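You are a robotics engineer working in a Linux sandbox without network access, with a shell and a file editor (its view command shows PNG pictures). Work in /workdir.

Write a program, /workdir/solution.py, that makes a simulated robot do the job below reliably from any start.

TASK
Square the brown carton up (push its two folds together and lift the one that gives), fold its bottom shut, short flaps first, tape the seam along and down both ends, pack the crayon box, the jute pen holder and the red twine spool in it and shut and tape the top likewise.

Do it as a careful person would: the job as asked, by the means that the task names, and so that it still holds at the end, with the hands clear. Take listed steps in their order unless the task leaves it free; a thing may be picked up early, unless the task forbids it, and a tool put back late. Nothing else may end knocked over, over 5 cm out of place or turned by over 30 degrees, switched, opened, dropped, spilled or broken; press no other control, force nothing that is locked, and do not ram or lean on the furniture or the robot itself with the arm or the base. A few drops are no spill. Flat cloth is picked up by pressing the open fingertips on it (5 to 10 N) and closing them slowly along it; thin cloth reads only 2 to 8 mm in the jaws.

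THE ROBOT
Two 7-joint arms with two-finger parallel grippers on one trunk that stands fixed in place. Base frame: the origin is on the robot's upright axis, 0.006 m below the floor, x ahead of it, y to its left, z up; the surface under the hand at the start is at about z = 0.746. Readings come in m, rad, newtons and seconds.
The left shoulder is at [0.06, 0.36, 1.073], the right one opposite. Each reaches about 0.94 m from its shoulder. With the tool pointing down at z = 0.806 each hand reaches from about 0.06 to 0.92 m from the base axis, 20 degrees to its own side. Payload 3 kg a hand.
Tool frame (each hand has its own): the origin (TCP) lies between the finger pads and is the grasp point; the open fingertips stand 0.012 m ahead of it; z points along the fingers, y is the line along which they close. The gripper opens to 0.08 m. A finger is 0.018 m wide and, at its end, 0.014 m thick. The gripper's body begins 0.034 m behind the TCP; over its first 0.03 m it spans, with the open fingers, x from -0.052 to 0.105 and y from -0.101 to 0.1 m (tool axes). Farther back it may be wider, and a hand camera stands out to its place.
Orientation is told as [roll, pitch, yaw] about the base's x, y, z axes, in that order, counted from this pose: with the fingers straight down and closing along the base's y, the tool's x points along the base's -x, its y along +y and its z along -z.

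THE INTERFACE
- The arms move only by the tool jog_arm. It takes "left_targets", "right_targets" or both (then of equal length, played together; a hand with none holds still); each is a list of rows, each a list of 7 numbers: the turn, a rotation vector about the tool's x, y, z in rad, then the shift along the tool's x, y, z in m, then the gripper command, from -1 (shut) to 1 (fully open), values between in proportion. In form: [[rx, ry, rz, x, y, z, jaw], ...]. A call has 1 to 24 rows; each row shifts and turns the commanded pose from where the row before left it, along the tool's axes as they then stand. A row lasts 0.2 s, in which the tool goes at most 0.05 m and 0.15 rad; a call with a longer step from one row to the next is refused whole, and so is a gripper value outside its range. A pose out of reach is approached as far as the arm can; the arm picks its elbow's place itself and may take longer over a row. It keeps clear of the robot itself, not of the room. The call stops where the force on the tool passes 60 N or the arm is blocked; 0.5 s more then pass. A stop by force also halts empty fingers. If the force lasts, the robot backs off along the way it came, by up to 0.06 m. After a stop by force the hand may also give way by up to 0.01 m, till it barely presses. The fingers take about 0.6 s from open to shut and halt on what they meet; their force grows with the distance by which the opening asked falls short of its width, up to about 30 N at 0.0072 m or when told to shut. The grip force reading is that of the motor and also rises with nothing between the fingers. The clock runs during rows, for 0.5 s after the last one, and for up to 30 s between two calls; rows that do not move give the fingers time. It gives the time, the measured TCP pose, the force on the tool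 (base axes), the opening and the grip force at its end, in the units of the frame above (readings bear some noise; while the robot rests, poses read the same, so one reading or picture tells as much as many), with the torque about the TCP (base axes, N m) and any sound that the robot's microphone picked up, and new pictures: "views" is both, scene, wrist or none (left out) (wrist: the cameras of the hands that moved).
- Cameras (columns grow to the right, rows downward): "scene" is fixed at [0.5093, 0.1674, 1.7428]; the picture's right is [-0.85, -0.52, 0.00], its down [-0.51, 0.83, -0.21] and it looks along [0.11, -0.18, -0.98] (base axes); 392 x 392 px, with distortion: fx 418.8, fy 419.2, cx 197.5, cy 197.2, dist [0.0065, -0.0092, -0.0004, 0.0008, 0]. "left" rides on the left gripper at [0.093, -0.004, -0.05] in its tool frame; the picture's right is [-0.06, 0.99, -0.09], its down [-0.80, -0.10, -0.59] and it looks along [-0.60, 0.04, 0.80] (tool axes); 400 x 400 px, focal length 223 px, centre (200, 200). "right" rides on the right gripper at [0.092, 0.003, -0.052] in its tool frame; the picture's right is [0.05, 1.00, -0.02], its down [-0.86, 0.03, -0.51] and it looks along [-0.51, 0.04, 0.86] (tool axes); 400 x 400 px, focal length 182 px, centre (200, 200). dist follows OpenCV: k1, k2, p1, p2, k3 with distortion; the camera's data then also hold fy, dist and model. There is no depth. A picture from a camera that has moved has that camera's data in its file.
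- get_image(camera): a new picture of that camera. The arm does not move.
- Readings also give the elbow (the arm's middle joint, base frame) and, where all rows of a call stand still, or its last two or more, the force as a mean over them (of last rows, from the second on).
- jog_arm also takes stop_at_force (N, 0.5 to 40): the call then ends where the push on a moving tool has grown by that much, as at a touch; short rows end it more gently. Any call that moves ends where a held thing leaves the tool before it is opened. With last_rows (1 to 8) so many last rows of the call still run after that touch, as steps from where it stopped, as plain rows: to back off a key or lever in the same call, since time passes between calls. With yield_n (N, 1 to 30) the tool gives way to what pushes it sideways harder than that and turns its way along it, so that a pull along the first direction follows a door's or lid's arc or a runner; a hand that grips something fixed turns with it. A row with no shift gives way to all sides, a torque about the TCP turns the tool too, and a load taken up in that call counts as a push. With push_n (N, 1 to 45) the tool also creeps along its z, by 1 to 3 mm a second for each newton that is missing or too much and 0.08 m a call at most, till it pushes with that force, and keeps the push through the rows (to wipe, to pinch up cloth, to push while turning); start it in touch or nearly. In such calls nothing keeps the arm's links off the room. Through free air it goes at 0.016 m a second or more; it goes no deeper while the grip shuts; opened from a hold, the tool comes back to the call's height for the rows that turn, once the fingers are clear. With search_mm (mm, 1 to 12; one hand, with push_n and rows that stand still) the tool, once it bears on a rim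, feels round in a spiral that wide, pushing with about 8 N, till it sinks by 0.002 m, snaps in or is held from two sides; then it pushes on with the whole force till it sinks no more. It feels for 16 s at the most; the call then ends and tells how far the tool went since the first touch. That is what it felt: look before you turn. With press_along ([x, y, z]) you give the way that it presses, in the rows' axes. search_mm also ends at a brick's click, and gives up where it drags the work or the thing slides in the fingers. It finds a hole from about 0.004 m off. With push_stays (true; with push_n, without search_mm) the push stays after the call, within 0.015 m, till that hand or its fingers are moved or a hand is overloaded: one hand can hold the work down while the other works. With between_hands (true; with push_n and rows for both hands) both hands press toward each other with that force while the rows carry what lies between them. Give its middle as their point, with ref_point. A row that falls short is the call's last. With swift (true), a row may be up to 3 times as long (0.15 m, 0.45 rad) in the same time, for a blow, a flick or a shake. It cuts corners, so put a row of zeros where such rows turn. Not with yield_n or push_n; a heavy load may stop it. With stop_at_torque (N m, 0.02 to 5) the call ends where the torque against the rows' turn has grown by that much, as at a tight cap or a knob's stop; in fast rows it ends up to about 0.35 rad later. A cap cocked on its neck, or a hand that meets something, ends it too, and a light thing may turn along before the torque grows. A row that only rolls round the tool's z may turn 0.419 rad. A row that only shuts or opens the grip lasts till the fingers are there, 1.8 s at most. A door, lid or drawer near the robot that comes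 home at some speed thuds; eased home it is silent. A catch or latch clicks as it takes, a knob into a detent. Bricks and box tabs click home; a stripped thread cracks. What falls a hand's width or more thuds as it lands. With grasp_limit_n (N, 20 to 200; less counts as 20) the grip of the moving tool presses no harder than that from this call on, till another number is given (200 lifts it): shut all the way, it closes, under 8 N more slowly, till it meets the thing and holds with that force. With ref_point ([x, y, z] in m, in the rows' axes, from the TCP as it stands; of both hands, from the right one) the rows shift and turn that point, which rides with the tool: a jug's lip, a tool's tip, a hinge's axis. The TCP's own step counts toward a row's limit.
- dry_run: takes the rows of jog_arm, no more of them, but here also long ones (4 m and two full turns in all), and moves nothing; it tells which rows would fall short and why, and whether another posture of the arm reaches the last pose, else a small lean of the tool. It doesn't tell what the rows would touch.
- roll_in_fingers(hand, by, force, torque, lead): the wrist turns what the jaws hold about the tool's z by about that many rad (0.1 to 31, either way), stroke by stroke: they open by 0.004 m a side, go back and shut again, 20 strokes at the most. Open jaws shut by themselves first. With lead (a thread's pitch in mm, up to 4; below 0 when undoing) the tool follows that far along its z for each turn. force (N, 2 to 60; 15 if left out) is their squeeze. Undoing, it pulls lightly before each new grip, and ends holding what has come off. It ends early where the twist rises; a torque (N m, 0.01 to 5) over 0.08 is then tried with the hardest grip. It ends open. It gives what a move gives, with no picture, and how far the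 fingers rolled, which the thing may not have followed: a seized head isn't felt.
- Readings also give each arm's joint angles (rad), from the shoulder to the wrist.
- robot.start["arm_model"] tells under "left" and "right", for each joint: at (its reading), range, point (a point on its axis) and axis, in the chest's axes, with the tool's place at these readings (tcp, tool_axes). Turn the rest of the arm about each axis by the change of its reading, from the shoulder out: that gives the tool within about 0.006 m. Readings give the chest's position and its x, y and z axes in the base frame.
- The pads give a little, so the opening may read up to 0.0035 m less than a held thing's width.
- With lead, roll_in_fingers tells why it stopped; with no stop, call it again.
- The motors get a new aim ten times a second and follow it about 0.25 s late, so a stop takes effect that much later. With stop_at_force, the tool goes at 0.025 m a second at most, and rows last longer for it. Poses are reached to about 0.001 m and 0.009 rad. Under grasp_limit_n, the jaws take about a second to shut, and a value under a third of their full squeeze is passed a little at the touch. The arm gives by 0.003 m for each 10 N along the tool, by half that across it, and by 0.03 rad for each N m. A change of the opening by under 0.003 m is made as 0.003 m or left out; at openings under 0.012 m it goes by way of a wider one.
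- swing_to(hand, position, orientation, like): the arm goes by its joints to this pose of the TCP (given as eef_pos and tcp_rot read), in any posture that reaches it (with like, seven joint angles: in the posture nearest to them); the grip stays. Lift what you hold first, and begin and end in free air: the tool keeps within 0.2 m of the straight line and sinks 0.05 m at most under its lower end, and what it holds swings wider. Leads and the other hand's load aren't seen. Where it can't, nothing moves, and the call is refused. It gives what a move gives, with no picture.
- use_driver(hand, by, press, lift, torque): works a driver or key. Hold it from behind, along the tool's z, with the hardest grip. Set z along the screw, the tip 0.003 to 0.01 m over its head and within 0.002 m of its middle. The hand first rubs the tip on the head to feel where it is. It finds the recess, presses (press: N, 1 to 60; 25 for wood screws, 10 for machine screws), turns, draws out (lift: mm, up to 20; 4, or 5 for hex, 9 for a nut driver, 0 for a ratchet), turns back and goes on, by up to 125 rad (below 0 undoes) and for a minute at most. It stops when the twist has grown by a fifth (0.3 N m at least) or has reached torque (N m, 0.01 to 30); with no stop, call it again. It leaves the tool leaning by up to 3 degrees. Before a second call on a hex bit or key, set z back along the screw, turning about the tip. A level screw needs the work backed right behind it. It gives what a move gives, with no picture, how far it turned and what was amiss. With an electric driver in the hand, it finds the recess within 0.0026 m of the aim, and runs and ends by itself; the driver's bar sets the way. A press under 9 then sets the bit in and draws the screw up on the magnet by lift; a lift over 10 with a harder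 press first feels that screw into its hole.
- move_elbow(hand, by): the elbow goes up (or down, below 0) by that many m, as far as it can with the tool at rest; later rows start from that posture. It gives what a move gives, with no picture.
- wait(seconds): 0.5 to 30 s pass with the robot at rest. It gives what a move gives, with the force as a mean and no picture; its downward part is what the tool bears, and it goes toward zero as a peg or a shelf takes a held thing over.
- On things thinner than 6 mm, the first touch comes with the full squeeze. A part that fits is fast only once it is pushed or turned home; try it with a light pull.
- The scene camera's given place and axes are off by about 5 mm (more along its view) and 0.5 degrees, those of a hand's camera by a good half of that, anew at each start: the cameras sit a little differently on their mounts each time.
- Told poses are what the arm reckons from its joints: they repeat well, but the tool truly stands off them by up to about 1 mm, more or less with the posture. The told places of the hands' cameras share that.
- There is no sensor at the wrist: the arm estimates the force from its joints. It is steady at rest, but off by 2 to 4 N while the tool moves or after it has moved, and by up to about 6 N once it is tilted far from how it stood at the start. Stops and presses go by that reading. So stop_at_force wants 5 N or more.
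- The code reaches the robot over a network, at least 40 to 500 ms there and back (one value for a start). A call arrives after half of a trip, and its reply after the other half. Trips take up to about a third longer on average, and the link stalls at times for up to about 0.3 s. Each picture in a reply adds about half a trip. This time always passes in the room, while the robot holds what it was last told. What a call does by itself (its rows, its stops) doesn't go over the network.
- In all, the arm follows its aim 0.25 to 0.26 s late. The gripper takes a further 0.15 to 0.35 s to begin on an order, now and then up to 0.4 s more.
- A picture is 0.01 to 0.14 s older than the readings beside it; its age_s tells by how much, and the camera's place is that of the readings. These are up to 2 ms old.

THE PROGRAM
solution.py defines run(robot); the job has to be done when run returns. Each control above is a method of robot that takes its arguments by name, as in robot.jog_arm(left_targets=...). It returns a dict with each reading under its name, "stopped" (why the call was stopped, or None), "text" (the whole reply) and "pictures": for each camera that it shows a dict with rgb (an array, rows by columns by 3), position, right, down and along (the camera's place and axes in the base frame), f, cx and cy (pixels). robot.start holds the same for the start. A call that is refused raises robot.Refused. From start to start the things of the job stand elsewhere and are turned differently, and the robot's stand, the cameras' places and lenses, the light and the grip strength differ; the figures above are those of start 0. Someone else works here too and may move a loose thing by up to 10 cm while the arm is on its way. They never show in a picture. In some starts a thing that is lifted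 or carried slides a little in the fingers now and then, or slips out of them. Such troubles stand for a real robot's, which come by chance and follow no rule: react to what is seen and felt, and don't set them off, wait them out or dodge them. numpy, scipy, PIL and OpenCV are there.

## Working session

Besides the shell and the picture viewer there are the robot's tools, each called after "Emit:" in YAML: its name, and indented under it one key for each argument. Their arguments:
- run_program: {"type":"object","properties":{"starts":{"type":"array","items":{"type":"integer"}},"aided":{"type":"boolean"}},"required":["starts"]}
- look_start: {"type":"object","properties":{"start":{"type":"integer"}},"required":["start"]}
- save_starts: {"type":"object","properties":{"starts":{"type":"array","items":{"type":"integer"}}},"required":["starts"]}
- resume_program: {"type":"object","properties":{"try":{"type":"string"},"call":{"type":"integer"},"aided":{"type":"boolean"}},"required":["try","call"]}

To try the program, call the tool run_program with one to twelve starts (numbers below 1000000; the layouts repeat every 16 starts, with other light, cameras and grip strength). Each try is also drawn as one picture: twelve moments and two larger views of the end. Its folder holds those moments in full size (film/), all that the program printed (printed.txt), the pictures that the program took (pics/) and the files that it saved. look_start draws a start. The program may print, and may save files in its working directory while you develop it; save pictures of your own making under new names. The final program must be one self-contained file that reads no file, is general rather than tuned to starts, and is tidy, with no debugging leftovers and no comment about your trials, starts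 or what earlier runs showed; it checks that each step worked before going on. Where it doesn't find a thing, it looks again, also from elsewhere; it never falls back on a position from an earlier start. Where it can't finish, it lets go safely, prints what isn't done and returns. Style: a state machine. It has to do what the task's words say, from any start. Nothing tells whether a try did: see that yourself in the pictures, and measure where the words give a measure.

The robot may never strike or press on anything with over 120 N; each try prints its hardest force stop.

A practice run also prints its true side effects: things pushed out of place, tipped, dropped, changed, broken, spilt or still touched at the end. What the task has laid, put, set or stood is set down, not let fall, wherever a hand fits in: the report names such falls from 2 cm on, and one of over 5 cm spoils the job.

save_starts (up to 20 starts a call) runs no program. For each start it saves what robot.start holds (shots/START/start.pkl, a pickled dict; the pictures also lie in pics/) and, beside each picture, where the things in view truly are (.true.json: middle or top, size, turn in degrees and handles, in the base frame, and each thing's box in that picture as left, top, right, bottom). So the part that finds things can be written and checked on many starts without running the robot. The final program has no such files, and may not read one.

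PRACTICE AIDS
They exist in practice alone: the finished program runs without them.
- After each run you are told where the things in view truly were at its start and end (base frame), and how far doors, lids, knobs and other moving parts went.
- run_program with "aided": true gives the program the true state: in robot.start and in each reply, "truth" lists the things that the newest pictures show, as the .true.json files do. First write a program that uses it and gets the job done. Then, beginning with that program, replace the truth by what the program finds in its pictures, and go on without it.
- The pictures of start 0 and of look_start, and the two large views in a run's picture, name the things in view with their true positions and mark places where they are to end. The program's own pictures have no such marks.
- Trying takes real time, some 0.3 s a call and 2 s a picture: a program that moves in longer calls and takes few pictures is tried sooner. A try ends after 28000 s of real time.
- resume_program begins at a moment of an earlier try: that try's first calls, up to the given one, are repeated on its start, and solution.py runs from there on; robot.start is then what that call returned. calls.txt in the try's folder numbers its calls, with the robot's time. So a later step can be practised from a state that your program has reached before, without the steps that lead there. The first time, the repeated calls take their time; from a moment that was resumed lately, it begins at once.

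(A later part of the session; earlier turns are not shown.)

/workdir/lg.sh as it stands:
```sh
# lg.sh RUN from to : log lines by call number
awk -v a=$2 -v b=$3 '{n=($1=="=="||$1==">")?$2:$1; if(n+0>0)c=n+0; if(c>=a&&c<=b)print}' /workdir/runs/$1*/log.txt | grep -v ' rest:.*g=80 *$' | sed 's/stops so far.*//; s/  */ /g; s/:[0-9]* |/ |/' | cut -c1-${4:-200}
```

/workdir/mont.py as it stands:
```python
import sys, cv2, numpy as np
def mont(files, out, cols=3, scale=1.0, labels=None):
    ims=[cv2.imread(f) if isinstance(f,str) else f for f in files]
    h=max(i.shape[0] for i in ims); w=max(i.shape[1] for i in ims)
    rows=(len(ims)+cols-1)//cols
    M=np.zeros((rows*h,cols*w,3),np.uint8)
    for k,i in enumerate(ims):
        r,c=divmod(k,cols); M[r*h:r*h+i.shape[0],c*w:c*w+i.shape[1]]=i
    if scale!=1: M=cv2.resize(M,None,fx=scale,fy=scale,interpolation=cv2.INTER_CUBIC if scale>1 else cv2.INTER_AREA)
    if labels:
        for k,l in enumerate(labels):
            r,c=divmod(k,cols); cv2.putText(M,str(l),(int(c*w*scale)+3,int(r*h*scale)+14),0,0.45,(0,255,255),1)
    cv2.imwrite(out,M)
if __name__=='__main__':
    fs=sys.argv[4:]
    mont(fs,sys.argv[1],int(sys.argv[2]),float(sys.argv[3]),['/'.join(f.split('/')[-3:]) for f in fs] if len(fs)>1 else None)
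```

```bash
cd /workdir && cat src/e_hands.py src/f_room.py
```

```text
class Setback(Exception):
    """A step did not go as it should."""


class Shortfall(Setback):
    """A hand did not get to its pose, though it met nothing."""


class Hands:
    """Moves the two hands through poses in the base frame and takes their pictures."""

    POSTURE = [0, 0, 0, 2.2, 0, 1.2, -0.5]

    def __init__(self, robot):
        self.robot, self.state = robot, robot.start
        self.aim = {hand: self.pose(hand) for hand in HANDS}
        self.mount_error = dict.fromkeys(HANDS, np.zeros(3))
        self.heard, self.trail = "", []

    def pose(self, hand):
        axes = Rotation.from_euler("xyz", self.state[hand + "_tcp_rot"]).as_matrix() @ DOWN
        return Frame(self.state[hand + "_eef_pos"], axes, self.state[hand + "_finger_gap"])

    def force(self, hand):
        return np.array(self.state[hand + "_wrist_force"])

    @staticmethod
    def row(start, end):
        spin = Rotation.from_matrix(start.axes.T @ end.axes).as_rotvec()
        jaw = 1 if end.gap is None else np.clip(2 * end.gap / OPEN - 1, -1, 1)
        return [*map(float, spin), *map(float, start.local(end.point)), float(jaw)]

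    def steps(self, ways, step, spin):
        """Divides the hands' ways into equally many short steps."""
        poses = {hand: [self.aim[hand]] for hand in ways}
        for i in range(max(map(len, ways.values()))):
            legs = {hand: (poses[hand][-1], way[min(i, len(way) - 1)]) for hand, way in ways.items()}
            rows = {hand: np.array(self.row(*leg)) for hand, leg in legs.items()}
            count = 1 + int(max(max(np.linalg.norm(r[:3]) / spin, np.linalg.norm(r[3:6]) / step) for r in rows.values()))
            for hand, (start, end) in legs.items():
                poses[hand] += [Frame(start.world(rows[hand][3:6] * k),
                                      start.axes @ Rotation.from_rotvec(rows[hand][:3] * k).as_matrix(),
                                      start.gap if end.gap is None else end.gap)
                                for k in np.arange(1, count + 1) / count]
        return poses

    def move(self, ways, step=0.04, spin=0.14, **options):
        """Runs the hands along their ways. With stop_at_force it tells whether they touched; other stops are setbacks."""
        for hand, way in ways.items():
            self.unwind(hand, way[0])
        poses = self.steps(ways, step, spin)
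        for first in range(0, max(map(len, poses.values())) - 1, 24):
            part = {hand: poses[hand][first:first + 25] for hand in ways}
            rows = {hand + "_targets": [self.row(a, b) for a, b in zip(way, way[1:])] for hand, way in part.items()}
            self.state = self.robot.jog_arm(**rows, **options)
            lines = self.state["text"].splitlines()
            self.heard += " ".join(line for line in lines if line.startswith("heard"))
            stopped = self.state["stopped"] or next((line for line in lines if "leant on" in line), None)
            self.aim.update({hand: way[-1] for hand, way in part.items()})
            astray = [hand for hand in ways if stopped or self.fell_short(hand)]
            for hand in HANDS if self.state["stopped"] else astray:
                self.aim[hand] = self.pose(hand).shifted(0, self.aim[hand].gap)
            for hand in astray:
                reached = np.argmin([np.linalg.norm(pose.point - self.aim[hand].point) for pose in part[hand]])
                part[hand] = part[hand][:reached + 1]
            self.trail.append(part)
            if stopped and "as much as was asked" in stopped:
                return True
            if astray:
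                raise Setback(stopped) if stopped else Shortfall(f"the {astray[0]} hand fell short")
        return False

    def unwind(self, hand, goal):
        """Before a long roll, turns the wrist to the middle of its range, so that it goes the right way round."""
        now = self.aim[hand]
        first, last = (wrap(bearing(pose.axes[:, 0]) - HANDS[hand] * 130) for pose in (now, goal))
        if max(now.axes[2, 2], goal.axes[2, 2]) < -0.6 and first * last < -1 and abs(first - last) > 160:
            self.one(hand, Frame(now.point, turn(Z, -first) @ now.axes))

    def retrace(self):
        """Goes back along the way that the hands came since the trail was last cleared."""
        trail, self.trail = self.trail, []
        for part in trail[::-1]:
            with suppress(Setback):
                self.move({hand: way[::-1] for hand, way in part.items()})
        self.trail = []

    def fell_short(self, hand):
        miss = np.array(self.row(self.pose(hand), self.aim[hand]))
        give = 0.007 + 0.0007 * np.linalg.norm(self.force(hand))
        return np.linalg.norm(miss[3:6]) > give or np.linalg.norm(miss[:3]) > 0.1

    def one(self, hand, *way, **options):
        return self.move({hand: way}, **options)

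    def both(self, way_of, **options):
        """Moves both hands along way_of(side), side being 1 for the left hand and -1 for the right."""
        return self.move({hand: way_of(side) for hand, side in HANDS.items()}, **options)

    def grip(self, hand, gap, **options):
        """Opens or shuts the fingers and gives the opening that they reach."""
        self.one(hand, *[self.aim[hand].shifted(0, gap)] * 3, **options)
        return self.pose(hand).gap

    def reaches(self, hand, *way):
        rows = [self.row(a, b) for a, b in zip((self.aim[hand], *way), way)]
        return "fall short" not in self.robot.dry_run(**{hand + "_targets": rows})["text"]

    def relax(self, hand, pose, posture=POSTURE):
        """Brings a hand that is in free air to a pose, with the arm as near as it gets to a posture."""
        angles = Rotation.from_matrix(pose.axes @ DOWN).as_euler("xyz")
        try:
            self.state = self.robot.swing_to(hand=hand, position=pose.point.tolist(), orientation=angles.tolist(),
                                             like=list(map(float, posture)))
        except self.robot.Refused:
            return
        self.aim[hand] = pose.shifted(0, self.aim[hand].gap)
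        if self.fell_short(hand):
            self.aim[hand] = self.pose(hand).shifted(0, self.aim[hand].gap)

    def raise_elbow(self, hand):
        """Brings in an elbow that has swung out to the side."""
        with suppress(self.robot.Refused):
            self.state = self.robot.move_elbow(hand=hand, by=0.1)
            self.aim[hand] = self.pose(hand).shifted(0, self.aim[hand].gap)

    def swing_elbow_out(self, hand, roll):
        """Rolls the upper arm outward to this angle (rad), in short swings so that the hand hardly moves."""
        for _ in range(4):
            joints = np.array(self.state[hand + "_joint angles"])
            if joints[2] < roll - 0.1:
                self.relax(hand, self.aim[hand], joints + min(roll - joints[2], 0.35) * vec(-0.8, 0, 1, 0, -0.5, 0, 0))

    def picture(self, camera):
        return self.robot.get_image(camera=camera)["pictures"][camera]

    def view(self, hand):
        return View(self.picture(hand), self.pose(hand), self.mount_error[hand])


def leaning(outward, lean, camera):
    """Fingers down, the wrist leaning toward `outward` by so many degrees."""
    return turn(np.cross(Z, outward), lean) @ tool_axes(-Z, camera)


def touching(axes, gap, point, normal, fingers=(-1, 1)):
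    """The pose in which the given fingertips stand over a point and just touch the plane through it."""
    tips = np.array([(x, side * y, TIP) for side in fingers for x in (-0.009, 0.009)
                     for y in (gap / 2, gap / 2 + 0.014)]) @ axes.T
    middle = tips.mean(0)
    return Frame(point - middle + normal * ((middle - tips) @ normal).max(), axes, gap)


LEANS = (0, 25, 45)


class Thing:
    """Something that is picked up. Its discs (x, y, radius, height) cover it; grips are hand poses in its frame."""

    sizes = slack = ()
    period, squeeze, sure, hand, place = 0, 20, 0.27, "left", None

    def find(self, views, around, shifts, step):
        return search(views, self.shape(*self.sizes), around, shifts, step, self.period / 2, 15)[0]

    def cover(self):
        discs = np.array(self.discs(), float)
        discs[:, :2] = self.place.world(discs[:, :3] * (1, 1, 0))[:, :2]
        return discs

    def hull(self, place=None):
        rims = [circle((x, y, z), radius + 0.003, 12)[:, :3] for x, y, radius, height in self.discs() for z in (0, height)]
        return (place or self.place).world(np.vstack(rims))

    def working_grips(self):
        return self.grips()

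    def tumbles(self):
        """The thing in the other ways in which it may lie after a fall."""
        return []


class Gun(Thing):
    name, period, squeeze, sure, hand, width = "tape gun", 360, 200, 0.45, "right", 0.022

    def shape(self):
        return GUN

    def discs(self):
        return [(*GUN_HUB[:2], 0.056, 0.06), (0.145, -0.012, 0.035, 0.056), (*GUN_ROLLER[:2], 0.02, 0.056),
                *((x, 0, 0.016, 0.042) for x in (-0.095, -0.06, -0.025, 0.01))]

    def grips(self):
        return [Frame((GUN_GRIP, 0, 0.029), tool_axes(-Z, -X), 0.06)]

    def tumbles(self):
        yield FlippedGun()
        for spin, side in ((68, -99), (141, -99), (-83, 83)):
            by_roll = [Frame(vec(*GUN_HUB[:2], 0.028) + 0.036 * toward(side), tool_axes(-toward(side), toward(side + quarter)), OPEN)
                       for quarter in (-90, 90)]
            yield Toppled(self, GUN_EDGEWISE, spin, by_roll, 0.054, 45)


class CrayonBox(Thing):
    name, period, sure = "crayon box", 180, 0.22
    sizes, slack, shape = (0.05, 0.025, 0.024), (0.004, 0.002, 0.002), staticmethod(box_shape)
    width = property(lambda self: 2 * self.sizes[1])

    def discs(self):
        return [(x, 0, 0.033, self.sizes[2]) for x in (-0.028, 0.028)]

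    def grips(self, leans=LEANS, off_middle=0.0, depth=0.004):
        return [Frame((end * off_middle, 0, self.sizes[2] - depth), leaning(-end * X, lean, end * X), self.width + 0.022)
                for end in (1, -1) for lean in leans]

    def working_grips(self):
        """Near either end and leaning back over the box, as the hand has to lean to get down into the carton."""
        return self.grips([10], 0.033, 0)


class Round(Thing):
    width = property(lambda self: 2 * self.sizes[0])

    def discs(self):
        return [(0, 0, *self.sizes)]

    def grips(self, leans=LEANS):
        return [Frame((0, 0, self.sizes[1] - 0.01), leaning(-toward(yaw), lean, toward(yaw)), min(self.width + 0.022, OPEN))
                for yaw in range(0, 360, 15) for lean in leans]

    def working_grips(self):
        return self.grips([self.lean])

    def tumbles(self):
        grip = Frame((0, 0, self.sizes[1] - 0.014), leaning(X, 45, X), OPEN)
        yield Toppled(self, lying_shape(*self.sizes, self.red), 0, [grip], self.width, 20)


class Spool(Round):
    name, lean, sure, red = "twine spool", 26, 0.4, True
    sizes, slack, shape = (0.0245, 0.043), (0.0015, 0.0015), staticmethod(spool_shape)


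class Holder(Round):
    name, lean, sure, red = "pen holder", -5, 0.33, False
    sizes, slack, shape = (0.028, 0.071), (0.003, 0.005), staticmethod(holder_shape)


class Toppled(Thing):
    """A thing that lies on the rim of its first disc, spun about it by so many degrees."""

    period = 360

    def __init__(self, thing, shape, spin, grips, width, askew):
        self.name, self.hand, self.squeeze, self.width, self.askew = thing.name, thing.hand, thing.squeeze, width, askew
        x, y, self.radius, _ = thing.discs()[0]
        self.middle, axes = vec(x, y, 0), turn(Y, -90) @ turn(Z, spin)
        self.lie = Frame(self.radius * Z - axes @ self.middle, axes)
        self.own_shape, self.own_grips = shape, grips

    def shape(self):
        return posed(self.own_shape, self.lie)

    def grips(self):
        return [carried(self.lie, grip) for grip in self.own_grips]

    def ways(self, grip):
        """The hand's way up from here, and down to where the thing is let go: askew, but so that it sinks on its foot."""
        axes = self.lie.axes.T @ grip.axes
        onward = toward(bearing(axes[:, 2]))
        rim, tilt = self.middle + self.radius * onward, turn(np.cross(Z, onward), self.askew)
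        last = Frame(rim + tilt @ (self.lie.local(grip.point) - rim), tilt @ axes, 0)
        return [grip.shifted(0.1 * Z, 0)], [last.shifted(0.12 * Z), last]


class FlippedGun(Thing):
    """The tape gun with its plate up."""

    name, period, hand, width = Gun.name, Gun.period, Gun.hand, Gun.width

    def shape(self):
        return posed(GUN_FROM_BELOW, Frame(0.058 * Z, turn(X, 180)))

    def grips(self):
        return [Frame((-0.088, 0, 0.023), tool_axes(-Z, end * X), 0.06) for end in (-1, 1)]

    def ways(self, grip):
        """Held lightly by the end of its handle, it swings between the fingers: up to hang, and down on its other side."""
        length = GUN_ROLLER[0] - grip.point[0]

        def raised(angle, axes):
            return Frame((GUN_ROLLER[0] - length * cos(angle), 0, 0.029 * cos(angle) + (length + 0.012) * sin(angle)), axes, 0)

        up = [raised(angle, grip.axes) for angle in range(10, 91, 10)]
        down = [raised(angle, turn(Y, -angle / 3) @ turn(Z, 180) @ grip.axes) for angle in range(80, -1, -10)]
        return [*up, up[-1].shifted(0.03 * Z)], [down[0].shifted(0.03 * Z), *down]


def carried(place, grip):
    return Frame(place.world(grip.point), place.axes @ grip.axes, grip.gap)


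def twist(hand, axes):
    """By how many degrees a hand that points down is turned from where it is most at ease."""
    return abs(wrap(bearing(axes[:, 0]) - HANDS[hand] * 110))


def hand_balls(pose):
    """Balls that cover a hand: their middles in the base frame, and their radii."""
    balls = [(0, y, z, 0.024) for y in np.linspace(-0.08, 0.08, 7) for z in (-0.056, -0.09)]
    balls += [(0, side * (pose.gap / 2 + y), z, 0.01) for side in (-1, 1) for y, z in ((0.006, 0.003), (0.017, -0.024))]
    balls += [(0.09, 0, -0.063, 0.022), (-0.04, 0, -0.06, 0.02), (0, 0, -0.15, 0.05), (0, 0, -0.22, 0.055)]
    balls = np.array(balls)
    return pose.world(balls[:, :3]), balls[:, 3]


def beyond(place, points, x0, y0, x1, y1):
    """The distance of points from an oblong that is given in a frame."""
    local = place.local(points)[..., :2]
    return np.linalg.norm(local - np.clip(local, (x0, y0), (x1, y1)), axis=-1)


class Room:
    """Where everything stands, and where there is room."""

    SHOULDERS = {"left": vec(0.06, 0.36, 1.073), "right": vec(0.06, -0.36, 1.073)}

    def __init__(self):
        self.table = self.leaflet = self.flat = self.work = self.rolling = None
        self.backed = HANDS["left"]
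        self.gun, self.box, self.spool, self.holder = Gun(), CrayonBox(), Spool(), Holder()
        self.loose = [self.gun, self.spool, self.holder, self.box]

    @property
    def goods(self):
        """What is still to be packed, in order."""
        return [thing for thing in (self.box, self.spool, self.holder) if thing in self.loose]

    def set_height(self, z):
        for place in (self.table, self.leaflet, self.flat, *(thing.place for thing in self.loose)):
            place.point[2] = z

    def from_leaflet(self, points):
        x, y, z = np.moveaxis(self.leaflet.local(points), -1, 0)
        face = (z * LEAFLET_LEAN - x * LEAFLET_TOP) / np.hypot(LEAFLET_LEAN, LEAFLET_TOP)
        return np.max([face, np.abs(y) - LEAFLET_HALF, x - LEAFLET_DEPTH, z - LEAFLET_TOP], 0)

    def from_rim(self, points):
        x, y, _ = np.moveaxis(self.table.local(points), -1, 0)
        return np.minimum(x, TABLE_HALF - np.abs(y))

    def from_wall(self, points):
        """The distance from the wall along the table's left end, and from the window sill in front of it."""
        x, y, _ = np.moveaxis(self.table.local(points), -1, 0)
        return TABLE_HALF - y - SILL * (x < 0.05)

    def wrist_room(self, points):
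        """What is left between the wall and the widest part of a wrist at these points."""
        return self.from_wall(points) - 0.13

    def from_thing(self, thing, points):
        discs = thing.cover()
        aside = np.linalg.norm(points[..., None, :2] - discs[:, :2], axis=-1) - discs[:, 2]
        return np.maximum(aside, points[..., None, 2] - self.table.point[2] - discs[:, 3]).min(-1)

    def others(self, thing=None):
        return [other for other in self.loose if other.place and not (thing and other.name == thing.name)]

    def clearance(self, points, but=None):
        things = [self.from_thing(thing, points) for thing in self.others(but)]
        return np.min([self.from_leaflet(points), self.from_wall(points), *things], 0)

    def from_flat(self, points):
        return beyond(self.flat, points, -FLAT_DEPTH, -FLAT_HALF, FLAT_DEPTH, FLAT_HALF)

    def from_work(self, points, thing):
        """A thing's distance from where carton and hands pass low over the table, also to take the gun and the crayon box."""
        tall = thing is self.holder
        zones = [*product((self.work, self.rolling), [(-0.14, -0.24, 0.14, 0.21), (-0.05, -0.31, 0.08, 0.4 if tall else 0.3)]),
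                 *((low.place, (-0.05, -0.105, 0.05, 0.105)) for low in (self.gun, self.box) if tall and low in self.loose)]
        if thing is self.box:  # behind the carton, the forearm would come down on the flaps
            behind = 2 * self.rolling.point - self.forearm(thing.hand, self.rolling.point)
            zones.append((Place(behind, self.rolling.yaw), (0, -0.13, 0.16, 0.13)))
        for _, x, way in self.slides():
            zones += product(way, [(-FLAT_DEPTH, -FLAT_HALF, FLAT_DEPTH, FLAT_HALF), (x - 0.03, -0.255, x + 0.03, 0.255)])
        return np.min([beyond(place, points, *bounds) for place, bounds in zones], 0)

    def slides(self):
        """How the flat carton gets to where it is squared: which hands, at what x on its folds, through which places.

        While only one hand reaches, that one pushes it on, and steers it by pushing off the middle."""
        flat, goal = self.flat, self.squaring
        for _ in range(4):
            if all(self.stretch(hand, flat.at(FOLD_GRIP, side * 0.125, 0.22)) < 0.79 for hand, side in HANDS.items()):
                break
            hand, yaw = self.nearer_hand(flat.point), np.clip(goal.yaw - flat.yaw, -25, 25)
            way = [flat, *flat.way_to(flat.moved(yaw=yaw / 2).moved(y=-0.07 * HANDS[hand], yaw=yaw / 2))]
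            yield [hand], -HANDS[hand] * yaw / 280, way
            flat = way[-1]
        yield list(HANDS), FOLD_GRIP, [flat, *flat.way_to(goal)]

    @property
    def squaring(self):
        return self.rolling.moved(y=-0.035 * self.backed)

    def stretch(self, hand, points):
        return np.linalg.norm(points - self.SHOULDERS[hand], axis=-1)

    def forearm(self, hand, wrist):
        """Where the forearm ends beside a wrist."""
        return wrist + 0.088 * toward(bearing(self.SHOULDERS[hand] - wrist))

    def nearer_hand(self, point):
        return min(HANDS, key=lambda hand: self.stretch(hand, point))

    def lookout(self, hand, point):
        """The spot nearest to a point that a hand reaches above all that stands on the table."""
        spots = self.table.moved(0.25, z=0.31).world(square_grid(0.25, TABLE_HALF, 0.02))
        stretch = self.stretch(hand, spots + WRIST * Z)
        spots = spots[(self.wrist_room(spots) > 0.02) & (stretch > 0.38) & (stretch < 0.72)]
        return spots[np.linalg.norm(spots - point, axis=1).argmin()]

    def bare_spot(self):
        """A hand, and a spot within its reach where it can touch the table."""
        spots = self.flat.world(square_grid(0.3, 0.45, 0.01))
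        centres, radii = hand_balls(Frame(TIP * Z, DOWN, 0.02))
        free = np.min([(self.clearance(spots[:, None] + centres) - radii).min(1),
                       self.from_flat(spots) - 0.02, self.from_rim(spots) - 0.02], 0)
        merits = {hand: np.minimum(free, 0.04) - 10 * (self.stretch(hand, spots + 0.22 * Z) - 0.5) ** 4 for hand in HANDS}
        hand = max(HANDS, key=lambda hand: merits[hand].max())
        return hand, spots[merits[hand].argmax()]

    def choose_work_place(self):
        """The place and heading for the standing carton that leaves the arms and the tape gun most room.

        Rolling the carton over takes more width, and is done farther along the table if the wall is near."""
        spots = vec(0.57, -0.1, self.table.point[2]) + square_grid(0.2, 0.45, 0.005)
        choices = []
        for heading in range(-30, 21, 2):
            def at(*offset):
                return spots + turn(Z, heading) @ offset

            wants = [(self.from_rim(spots), 0.125), (self.from_rim(at(0, 0.15, 0)), 0.02), (self.from_rim(at(0, -0.22, 0)), 0.02),
                     *((self.from_leaflet(at(*point)), 0.02) for point in
                       [(0.35, -0.034, 0.145), (0.35, -0.11, 0.145), (0.32, -0.29, 0.17),
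                        (0.13, 0.15, 0), (0.13, -0.03, 0), (0.13, -0.22, 0), (0.09, -0.45, 0.07)]),
                     (self.from_wall(at(0.08, 0.45, 0)), 0), (self.from_thing(self.gun, spots), 0.17),
                     (np.linalg.norm(spots - self.gun.place.point, axis=1), 0.24),
                     (0.765, self.stretch("right", at(0.262, -0.2, 0.32))), (self.stretch("right", at(-0.28, -0.18, 0.2)), 0.295),
                     (0.77, self.stretch("left", at(-0.07, 0, 0.45))), (spots[:, 0], 0.38 + 0.43 * spots[:, 1] - 0.012 * heading),
                     (3 * self.stretch("right", at(-0.365, 0, 0.375)), 3 * 0.165)]
            cost = sum(np.maximum(need - have, 0) ** 2 for have, need in wants)
            cost += 0.005 * (np.sum((spots[:, :2] - (0.58, 0)) ** 2, 1) + (0.004 * heading) ** 2)
            choices.append((cost.min(), heading, spots[cost.argmin()]))
        _, heading, spot = min(choices)
        self.work = Place(spot, heading)
        self.rolling = Place(spot - max(0.045 - self.from_wall(self.work.at(0.08, 0.45)), 0) * self.table.left, heading)
        for thing in self.goods:
            thing.hand = "left" if self.stretch("left", self.rolling.at(z=0.33)) < 0.74 else "right"

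    def in_the_way(self, thing):
        discs = thing.cover()
        points = np.column_stack([discs[:, :2], np.full(len(discs), self.table.point[2])])
        return (self.from_work(points, thing) - discs[:, 2]).min() < 0

    def parking(self, thing, grip):
        """The nearest place for a thing that is off the work and leaves room to take it again."""
        spots = self.table.at(0.25) + square_grid(0.25, TABLE_HALF, 0.015) @ self.table.axes.T
        discs, (balls, radii) = np.array(thing.discs()), hand_balls(grip)
        yaws = range(-60, 61, 10) if thing is self.gun else thing.place.yaw + np.arange(0, 360, 15)
        choices = []
        for yaw in yaws:
            points = spots[:, None] + (discs[:, :3] * (1, 1, 0)) @ turn(Z, yaw).T
            wants = [(self.from_work(points, thing), 0.015, 3), (self.from_rim(points), 0.02, 3),
                     (self.clearance(points, thing), 0.035, 3), (self.clearance(points, thing), 0.08, 0.1)]
            cost = sum(weight * np.maximum(need - (have - discs[:, 2]).min(1), 0) for have, need, weight in wants)
            cost += 3 * np.maximum(radii + 0.005 - self.clearance(spots[:, None] + balls @ turn(Z, yaw).T, thing), 0).max(1)
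            wrists = spots + turn(Z, yaw) @ grip.at(z=-WRIST)
            stretch = self.stretch(thing.hand, wrists + 0.09 * Z)
            cost += np.maximum([stretch - 0.7, 0.33 - stretch, 0.015 - self.wrist_room(wrists)], 0).sum(0)
            cost += 0.02 * np.linalg.norm(spots - thing.place.point, axis=1) + 0.00002 * abs(wrap(yaw - thing.place.yaw))
            cost += 0.001 * max(twist(thing.hand, turn(Z, yaw) @ grip.axes) - (120 if thing is self.gun else 80), 0)
            choices.append((cost.min(), yaw, spots[cost.argmin()]))
        _, yaw, spot = min(choices)
        return Place(spot, yaw)
```

```bash
cd /workdir && ls runs | tail -14; cat runs/087_start61/printed.txt | cut -c1-220 | tail -50; bash lg.sh 087_start61 240 275 200
```

```text
085_start88
086_start51
087_start104
087_start61
087_start63
087_start64
087_start67
087_start69
087_start70
087_start71
087_start73
087_start76
087_start78
087_start89
 > 241 fitted 0.46 along 602,-16,744/-15.0 (0, 0, -45, -48) skew -2 moved 1,0 err 0,1
== 241 pack t=516 BB=90 FB=90 LB=90 RB=90 BT=-49 FT=-48 LW=88
 242 make_way | r 350,-270,1080 F=1,1,0 g=80 
 244 approach | l 781,220,988 F=-1,0,-2 g=72 
 245 approach | l 781,220,898 F=-2,1,-2 g=72 
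 > 246 find crayon box 0.45 803,197,744/-45.6
 > 246 find crayon box 0.45 803,197,744/-45.6
 > 246 polish 804,196,744/-46.0 [50.8 26.1 23.3]
 247 approach | l 780,220,819 F=0,0,0 g=72 box:811,197,756/-46
 > 248 find crayon box 0.10 832,204,744/-73.1
 > 248 find crayon box 0.40 864,212,744/-46.0
 > 248 polish 864,212,744/-46.4 [50.8 26.2 23.1]
 249 retrace | l 781,220,897 F=0,-2,-2 g=72 box:883,217,756/-46
 250 retrace | l 781,219,987 F=-1,0,-1 g=72 
!! pack: the crayon box is out of reach
 251 let_go | l 782,220,988 F=-1,0,0 g=72 
 252 let_go | r 350,-270,1080 F=0,0,1 g=80 
== 252 recover t=535 BB=90 FB=90 LB=90 RB=90 BT=-49 FT=-48 LW=88
 > 257 fitted 0.45 along 601,-17,744/-15.2 (0, 0, -48, -48) skew -3 moved -1,-1 err -1,0
== 257 retrieve t=542 BB=90 FB=90 LB=90 RB=90 BT=-49 FT=-48 LW=88
 258 make_way | r 350,-270,1080 F=1,1,0 g=80 
 259 look_down | l 729,226,1055 F=-3,0,0 g=80 
 261 look_down | l 729,226,1054 F=-2,-2,0 g=80 
 > 262 find crayon box 0.45 882,218,744/-45.9
 > 262 hunt CrayonBox 882,218,744/-45.9
 263 make_way | r 350,-270,1080 F=1,0,0 g=80 
 264 make_way | r 350,-270,1080 F=0,0,0 g=80 
 266 unwind | l 729,226,1054 F=0,0,0 g=80 
 267 approach | l 882,218,984 F=-1,0,-2 g=74 
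 268 approach | l 882,218,893 F=-2,0,-1 g=74 
 > 269 find crayon box 0.52 882,216,744/-46.9
 > 269 find crayon box 0.52 882,216,744/-46.9
 > 269 polish 882,216,744/-46.8 [50.8 26. 23.5]
 270 approach | l 882,217,883 e=0,1,70 r=1 F=-1,-2,-2 g=74 row 2 (left hand): the arm was blocked; the commanded pose i the left forearm leant on something, up to 16 N
!! retrieve: stopped in row 2 (left hand): the arm was blocked; the commanded pose is now the measured one
 271 retrace | l 882,218,893 F=-2,0,-3 g=74 the left forearm leant on something, up to 7 N
 272 retrace | l 882,218,982 F=-1,0,-3 g=74 
 273 let_go | l 882,218,983 F=-1,0,-2 g=74 
 274 let_go | r 350,-270,1080 F=1,0,0 g=80 
== 274 recover t=571 BB=90 FB=90 LB=90 RB=90 BT=-49 FT=-48 LW=88
```

```bash
cd /workdir && ls runs/087_start61/ | head -50; ls runs/087_start61/film; cat src/dev.py; cat pv.py
```

```text
calls.txt
film
film.png
joints.txt
log.txt
p002.pkl
p003.pkl
p004.pkl
p008.pkl
p009.pkl
p018.pkl
p020.pkl
p032.pkl
p034.pkl
p045.pkl
p046.pkl
p053.pkl
p054.pkl
p066.pkl
p067.pkl
p081.pkl
p082.pkl
p096.pkl
p097.pkl
p107.pkl
p108.pkl
p116.pkl
p117.pkl
p122.pkl
p124.pkl
p127.pkl
p131.pkl
p180.pkl
p181.pkl
p184.pkl
p186.pkl
p192.pkl
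p193.pkl
p197.pkl
p198.pkl
p202.pkl
p203.pkl
p217.pkl
p218.pkl
p232.pkl
p233.pkl
p240.pkl
p241.pkl
p246.pkl
p248.pkl
00_0s.png
01_24s.png
02_59s.png
03_84s.png
04_111s.png
05_166s.png
06_208s.png
07_292s.png
08_368s.png
09_460s.png
10_638s.png
11_681s.png


# ---------------- DEV ONLY ----------------
import pickle, base64, zlib, traceback, sys, io
np.set_printoptions(precision=3, suppress=True, linewidth=170)
_log=open('log.txt','w')
def L(*a): _log.write(' '.join(map(str,a))+'\n'); _log.flush()
def print(*a): L('!!',*a)
I=lambda v:','.join(str(int(round(x))) for x in v)
class Spy:
    def __init__(s,r,n): s.r=r; s.n=n; s.start=r.start; s.Refused=r.Refused; s.T={}; s.fresh=set(); s.note(r.start); s.pics=[]; s.job=None; s.state='x'
    def note(s,r):
        t=r.get('truth') or []
        if isinstance(t,dict): t=t['things']
        if t: s.T.update({x['name'].replace('brown carton ',''):x for x in t})
    def __getattr__(s,k):
        f=getattr(s.r,k)
        def g(**a):
            s.n+=1; r=f(**a); s.note(r)
            if 'left_elbow' in r: open('joints.txt','a').write(f"{s.n} {r['left_joint angles']} {r['left_elbow']} {r['right_joint angles']} {r['right_elbow']}\n")
            if k=='dry_run' and 'fall short' in r['text']: L('   dry',r['text'][:170])
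            if k=='get_image':
                c=a['camera']; h=s.job.hands; t=None if c=='scene' else (h.pose(c).point,h.pose(c).axes,h.pose(c).gap,h.mount_error[c])
                pickle.dump((s.state,c,r['pictures'][c],t,dict(s.T)),open(f'p{s.n:03d}.pkl','wb'))
            return r
        return g
    def truth(s,new=False):
        o=sorted([''.join(w[0] for w in n.split()[:2]).upper()+f"={t['now']:.0f}" for n,t in s.T.items() if 'now' in t and abs(t['now'])>0.5 and n not in('back wall','right wall')],key=lambda x:x[1]+x[0])
        old,s.old=s.__dict__.get('old',[]),list(o)
        if new: o=[x for x in o if x not in old and abs(int(x[3:]))>2]
        for n in('brown carton','back wall','red tape gun','crayon box','red twine spool','jute pen holder','carton leaflet'):
            t=s.T.get(n)
            if t:
                x=f"{n.split()[-1]}:{I(1000*np.array(t['centre']))}/{t.get('yaw') or 0:.0f}"+(f"/t{t['tilt']:.0f}" if t.get('tilt') else '')
                v=np.r_[1000*np.array(t['centre']),t.get('yaw') or 0,t.get('tilt') or 0]
                if abs(v-s.__dict__.get('o'+n,0)).max()>(3.5 if new else 1): o.append(x); s.__dict__['o'+n]=v
        return ' '.join(o)
P=lambda p:f'{I(p.point*1000)}/{p.yaw:.1f}'
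class _Un(pickle.Unpickler):
    def persistent_load(s,k): return globals()[k]
class _Pk(pickle.Pickler):
    def persistent_id(s,o): return o.__name__ if isinstance(o,type) and globals().get(o.__name__) is o and o.__module__==Job.__module__ else None
def run(robot):
    spy=Spy(robot,RESUME[0] if RESUME else 0)
    mv=Hands.move
    def move(h,ways,*a,**k):
        n=len(h.heard); r=None
        try: r=mv(h,ways,*a,**k); return r
        finally:
            f=sys._getframe(1)
            while f.f_code.co_name in('one','both','grip','through','roll','move'): f=f.f_back
            o=f'  {spy.n} {f.f_code.co_name}:{f.f_lineno}'
            for c in ways:
                p=h.pose(c); t=ways[c][-1]; o+=f" | {c[0]} {I(p.point*1000)} "+(f"e={I((p.point-t.point)*1000)} r={np.degrees(np.linalg.norm(h.row(p,t)[:3])):.0f} " if np.abs(np.array(h.row(p,t)[:6])*(.1,.1,.1,1,1,1)).max()>0.0025 else '')+f"F={I(h.force(c))} g={p.gap*1000:.0f}"+(f" T={np.array(h.state[c+'_wrist_torque'])@p.axes[:,2]:.2f}" if 0.018<p.gap<0.026 else '')
            L(o,h.heard[n:].replace('heard: ',''),(h.state['stopped'] or '').replace('stopped in ','').replace('the force on the tool ','')[:60],spy.truth(True),*[l for l in h.state['text'].splitlines() if not l.startswith(('t:','left','right','chest','heard','hardest','stop','truth','pic'))][:2])
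    Hands.move=move
    def spyon(o,name,fmt):
        f=o[name] if isinstance(o,dict) else getattr(o,name)
        def g(*a,**k): r=f(*a,**k); L('  >',spy.n,name,fmt(r,*a)); return r
        o.__setitem__(name,g) if isinstance(o,dict) else setattr(o,name,g)
    def cf(r,*a):
        c=r[1]; o=f'{r[0]:.2f} {c.stance} {P(c.place)} {c.flaps} skew {c.skew} moved {I(1000*a[0].place.local(c.place.point)[:2])}'
        if 'back wall' in spy.T and 'brown carton' in spy.T: o+=' err '+I(1000*(c.place.point-(np.array(spy.T['brown carton']['centre'])+spy.T['brown carton' if c.stance=='lying' else 'back wall']['centre'])/2)[:2])
        return o
    spyon(Carton,'fitted',cf)
    spyon(View,'red_share',lambda r,*a:f'{r:.3f}')
    spyon(Carton,'tape_contrast',lambda r,*a:I(r*100))
    spyon(Thing,'find',lambda r,*a:f'{a[0].name} {r[0]:.2f} {P(r[1])}')
    spyon(globals(),'polish',lambda r,*a:f'{P(r[0])} {np.round(r[1]*1000,1)}')
    spyon(Job,'hunt',lambda r,j,*a:r and f'{type(r).__name__} {P(r.place)}')
    spyon(Job,'see_flat',lambda r,j,*a:P(j.room.flat))
    spyon(Room,'choose_work_place',lambda r,m:f'work {P(m.work)} flat {P(m.flat)} table {P(m.table)} leaflet {P(m.leaflet)}')
    job=Job(spy); first=None
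    if RESUME:
        name,d,hd=_Un(io.BytesIO(zlib.decompress(base64.b64decode(RESUME[1])))).load(); d['lost']=d.get('lost') or d.pop('dropped',None); job.__dict__.update(d); job.hands.__dict__.update(hd); first=getattr(job,name)
    spy.job=job; st=Job.step
    def step(j,state):
        name=spy.state=state.__name__; L(f"== {spy.n} {name} t={j.hands.state['t']:.0f}",spy.truth())
        f=open(f's{spy.n:03d}_{name}.pkl','wb'); _Pk(f).dump((name,{k:v for k,v in j.__dict__.items() if k!='hands'},{k:v for k,v in j.hands.__dict__.items() if k not in('robot','state')})); f.close()
        if name in STOP and spy.n>(RESUME[0] if RESUME else 0): return None
        return st(j,state)
    Job.step=step
    try: job.run(first)
    except Exception: L('EXC',traceback.format_exc()[-900:])
    L('== end',spy.n,spy.truth())
"""pv.py RUN call,call,.. [scale] [cols]: montage of the program's pictures -> v/a.png"""
import sys,glob,pickle,cv2,numpy as np
from mont import mont
d=glob.glob(f'/workdir/runs/{sys.argv[1]}*')[0]
ims=[];ls=[]
for c in sys.argv[2].split(','):
    if c[0]=='f': f=glob.glob(f'{d}/film/{int(c[1:]):02d}_*')[0]; im=cv2.imread(f); ims.append(cv2.resize(im,None,fx=400/im.shape[0],fy=400/im.shape[0],interpolation=cv2.INTER_AREA)); ls.append(f[-12:]); continue
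    s,cam,p,t,T=pickle.load(open(f'{d}/p{int(c):03d}.pkl','rb')); ims.append(np.ascontiguousarray(np.uint8(p['rgb'])[...,::-1])); ls.append(f'{c} {s} {cam}')
mont(ims,'/workdir/v/a.png',int(sys.argv[4]) if len(sys.argv)>4 else min(3,len(ims)),float(sys.argv[3]) if len(sys.argv)>3 else 1,ls)
```

```bash
cd /workdir && python3 pv.py 087_start61 f09,f10,f11,262,269,248 1 && python3 map.py 13 2>&1 | tail -3; cat map.py | head -30; grep -n "choose_work\|park\|== " runs/087_start61/log.txt | head -20; grep "^26[789]\|^27[01]" runs/087_start61/joints.txt
```

```text
# 13   feel_table work [605 -15 742]/-12; lift 0.02   make_room holder[578 339 742]/-5; lift 0.02   make_room spool[714 342 742]/-5;import sys,dry,cv2,numpy as np
from dry import *
n=sys.argv[1]
was={}
ft=Job.feel_table
def f(j): was.update({t.name:t.cover() for t in j.room.loose}); was['flat']=j.room.flat; return ft(j)
f.__name__='feel_table'; Job.feel_table=f
snap={}
sq=Job.slide
def g(j):
    if not snap: snap.update({t.name:t.cover() for t in j.room.loose}); snap['way']=[w for _,_,w in j.room.slides()]
    return sq(j)
g.__name__='slide'; Job.slide=g
j=go(n); m=j.room
im=np.full((750,1000,3),255,np.uint8); S=600
px=lambda p:(int(350-p[1]*S),int(700-p[0]*S))
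def poly(pl,x0,y0,x1,y1,c): cv2.polylines(im,[np.int32([px(pl.at(x,y)) for x,y in((x0,y0),(x1,y0),(x1,y1),(x0,y1))])],True,c,1)
poly(m.table,0,-.615,.79,.615,(0,0,0)); poly(m.leaflet,0,-.21,.193,.21,(0,150,0)); poly(m.work,-.112,-.077,.112,.077,(255,0,0)); poly(m.rolling,-.112,-.077,.112,.077,(255,150,0))
for w in snap.pop('way'):
    for p in(w[0],w[-1]): poly(p,-.13,-.185,.13,.185,(150,150,150))
was.pop('flat')
for d,c in((was,(180,180,255)),(snap,(0,0,255))):
    for k,v in d.items():
        for q in v: cv2.circle(im,px(q),int(q[2]*S),c,1)
        cv2.putText(im,k.split()[1],px(v[0]),0,.4,c)
for h,s in m.SHOULDERS.items(): cv2.circle(im,px(s),8,(0,0,0),-1); cv2.circle(im,px(s),int(.78*S),(220,220,220),1); cv2.circle(im,px(s),int(.3*S),(220,220,220),1)
cv2.imwrite('v/a.png',im)
1:== 0 survey t=0 LW=2 carton:646,-39,746/-77 wall:679,-185,755/0 gun:675,-433,773/-5 box:804,195,756/-46 spool:628,211,765/102 holder:722,262,776/104
8:== 9 feel_table t=9 LW=2
13:  > 13 choose_work_place work 605,-15,744/-12.0 flat 663,-112,744/13.0 table 471,-72,744/-5.2 leaflet 918,-118,744/-0.4
14:== 13 make_room t=26 LW=2
27:  23 park:1212 | l 579,340,825 F=0,-1,-2 g=53   holder:583,329,796/109/t1
32:== 27 make_room t=56 LW=2
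45:  37 park:1212 | l 714,343,798 F=0,-2,-1 g=47   spool:714,341,785/101
50:== 41 make_room t=82 LW=2
51:== 41 slide t=82 LW=2
57:== 49 slide t=98 LW=2
60:== 54 square t=104 LW=2
68:== 62 stand_up t=133 LW=74
80:== 82 fold_short t=175 LW=85
93:== 97 turn_along t=203 LB=94 RB=96 LW=87
102:== 108 fold_long t=226 LB=88 RB=93 LW=87
109:== 117 tape t=248 BB=46 FB=45 LB=89 RB=92 LW=87
169:== 176 recover t=380 BB=90 FB=90 LB=90 RB=92 LW=88 carton:622,62,873/168/t90
172:== 181 retrieve t=386 BB=90 FB=90 LB=90 RB=92 LW=88
183:== 188 recover t=400 BB=90 FB=90 LB=90 RB=92 LW=88
186:== 193 check_tape t=406 BB=90 FB=90 LB=90 RB=92 LW=88
267 [-0.328, 1.044, 0.819, 1.061, -0.506, 0.906, -3.639] [0.3651, 0.3998, 1.1831] [0.251, -0.873, 0.031, 2.808, 0.061, 1.126, -0.365] [-0.1242, -0.4043, 1.339]
268 [-0.314, 1.154, 0.768, 1.091, -0.541, 0.77, -3.648] [0.375, 0.402, 1.1471] [0.251, -0.873, 0.031, 2.808, 0.061, 1.126, -0.365] [-0.1242, -0.4043, 1.339]
270 [-0.309, 1.171, 0.763, 1.084, -0.545, 0.763, -3.655] [0.3769, 0.4011, 1.141] [0.251, -0.873, 0.031, 2.808, 0.061, 1.126, -0.365] [-0.1242, -0.4043, 1.339]
271 [-0.318, 1.154, 0.77, 1.096, -0.541, 0.764, -3.653] [0.3751, 0.403, 1.1469] [0.251, -0.873, 0.031, 2.808, 0.061, 1.126, -0.365] [-0.1242, -0.4043, 1.339]
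```

View /workdir/v/a.png

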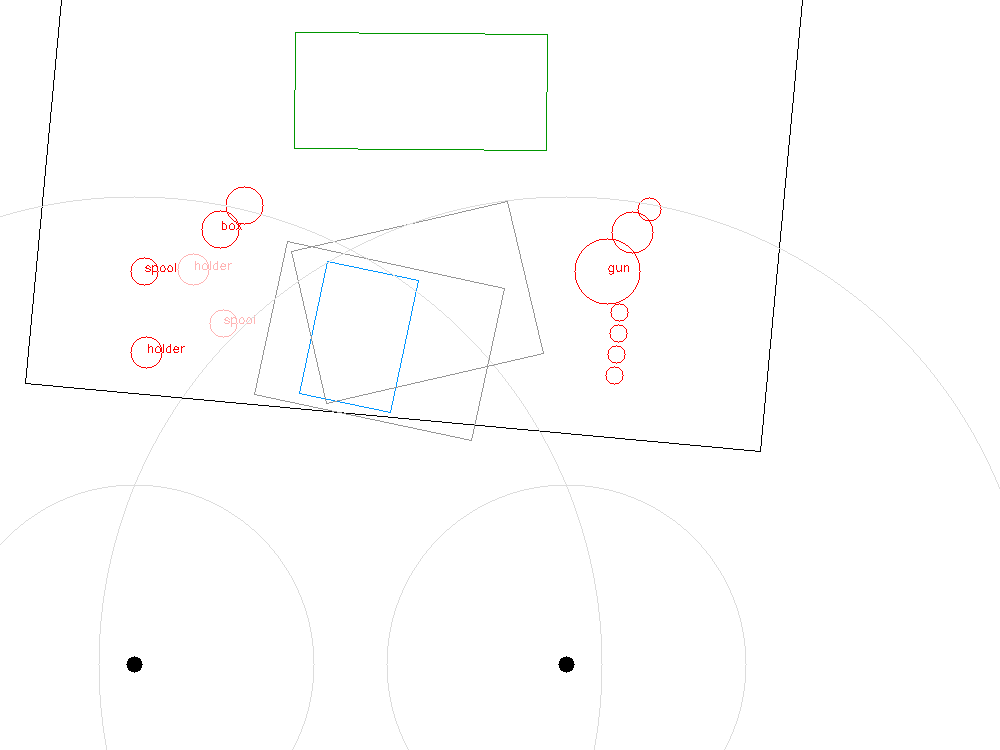

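```bash
cd /workdir && python3 pv.py 087_start61 f09,f10,f11,262,269,248 1 3; cat kin.py | head -60
```

```text
import numpy as np, pickle
from scipy.spatial.transform import Rotation as Rot
def rodr(a,t):
    K=np.array([[0,-a[2],a[1]],[a[2],0,-a[0]],[-a[1],a[0],0]]); return np.eye(3)+np.sin(t)*K+(1-np.cos(t))*K@K
class Arm:
    def __init__(s,start,h):
        m=start['arm_model'][h]; c=np.array(start['chest position'])
        s.q0=np.array(m['at']); s.pt=np.array(m['point'])+c; s.ax=np.array(m['axis']); s.ax/=np.linalg.norm(s.ax,axis=1)[:,None]
        s.tcp=np.array(m['tcp'])+c; s.R=Rot.from_matrix(np.array(m['tool_axes']).T).as_matrix(); s.lo,s.hi=np.array(m['range']).T
        s.nom=np.array([0,0.2,0,2.2,0,1.2,-0.78])
    def fk(s,q):
        R=np.eye(3); t=np.zeros(3); P=[];Ax=[]
        for i in range(7):
            P.append(R@s.pt[i]+t); Ax.append(R@s.ax[i])
            r=rodr(s.ax[i],q[i]-s.q0[i]); t=t+R@(s.pt[i]-r@s.pt[i]); R=R@r
        return R@s.tcp+t,R@s.R,np.array(P),np.array(Ax)
    def ik(s,p,R,q,it=30,null=0.0):
        q=np.array(q,float)
        for k in range(it):
            p0,R0,P,Ax=s.fk(q); e=np.r_[p-p0,0.3*Rot.from_matrix(R@R0.T).as_rotvec()]
            if np.linalg.norm(e)<2e-4 and k>0: break
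            J=np.vstack([np.cross(Ax,p0-P).T,0.3*Ax.T]); Ji=J.T@np.linalg.inv(J@J.T+1e-4*np.eye(6))
            d0=Ji@e; sat=((q<=s.lo+1e-6)&(d0<0))|((q>=s.hi-1e-6)&(d0>0))
            if sat.any(): J[:,sat]=0; Ji=J.T@np.linalg.inv(J@J.T+1e-4*np.eye(6))
            dq=Ji@e+(np.eye(7)-Ji@J)@(s.nom-q)*(null if k==0 else 0)
            q=np.clip(q+dq*min(1,0.3/np.abs(dq).max()),s.lo,s.hi)
        return q,np.linalg.norm(e)
    def follow(s,q,p,R,null=0.0):
        p0,R0,_,_=s.fk(q); rv=Rot.from_matrix(R0.T@R).as_rotvec(); n=int(max(np.linalg.norm(p-p0)/0.04,np.linalg.norm(rv)/0.14))+1; worst=0
        for k in range(1,n+1):
            q,e=s.ik(p0+(p-p0)*k/n,R0@Rot.from_rotvec(rv*k/n).as_matrix(),q,null=null); worst=max(worst,e)
        return q,worst
```

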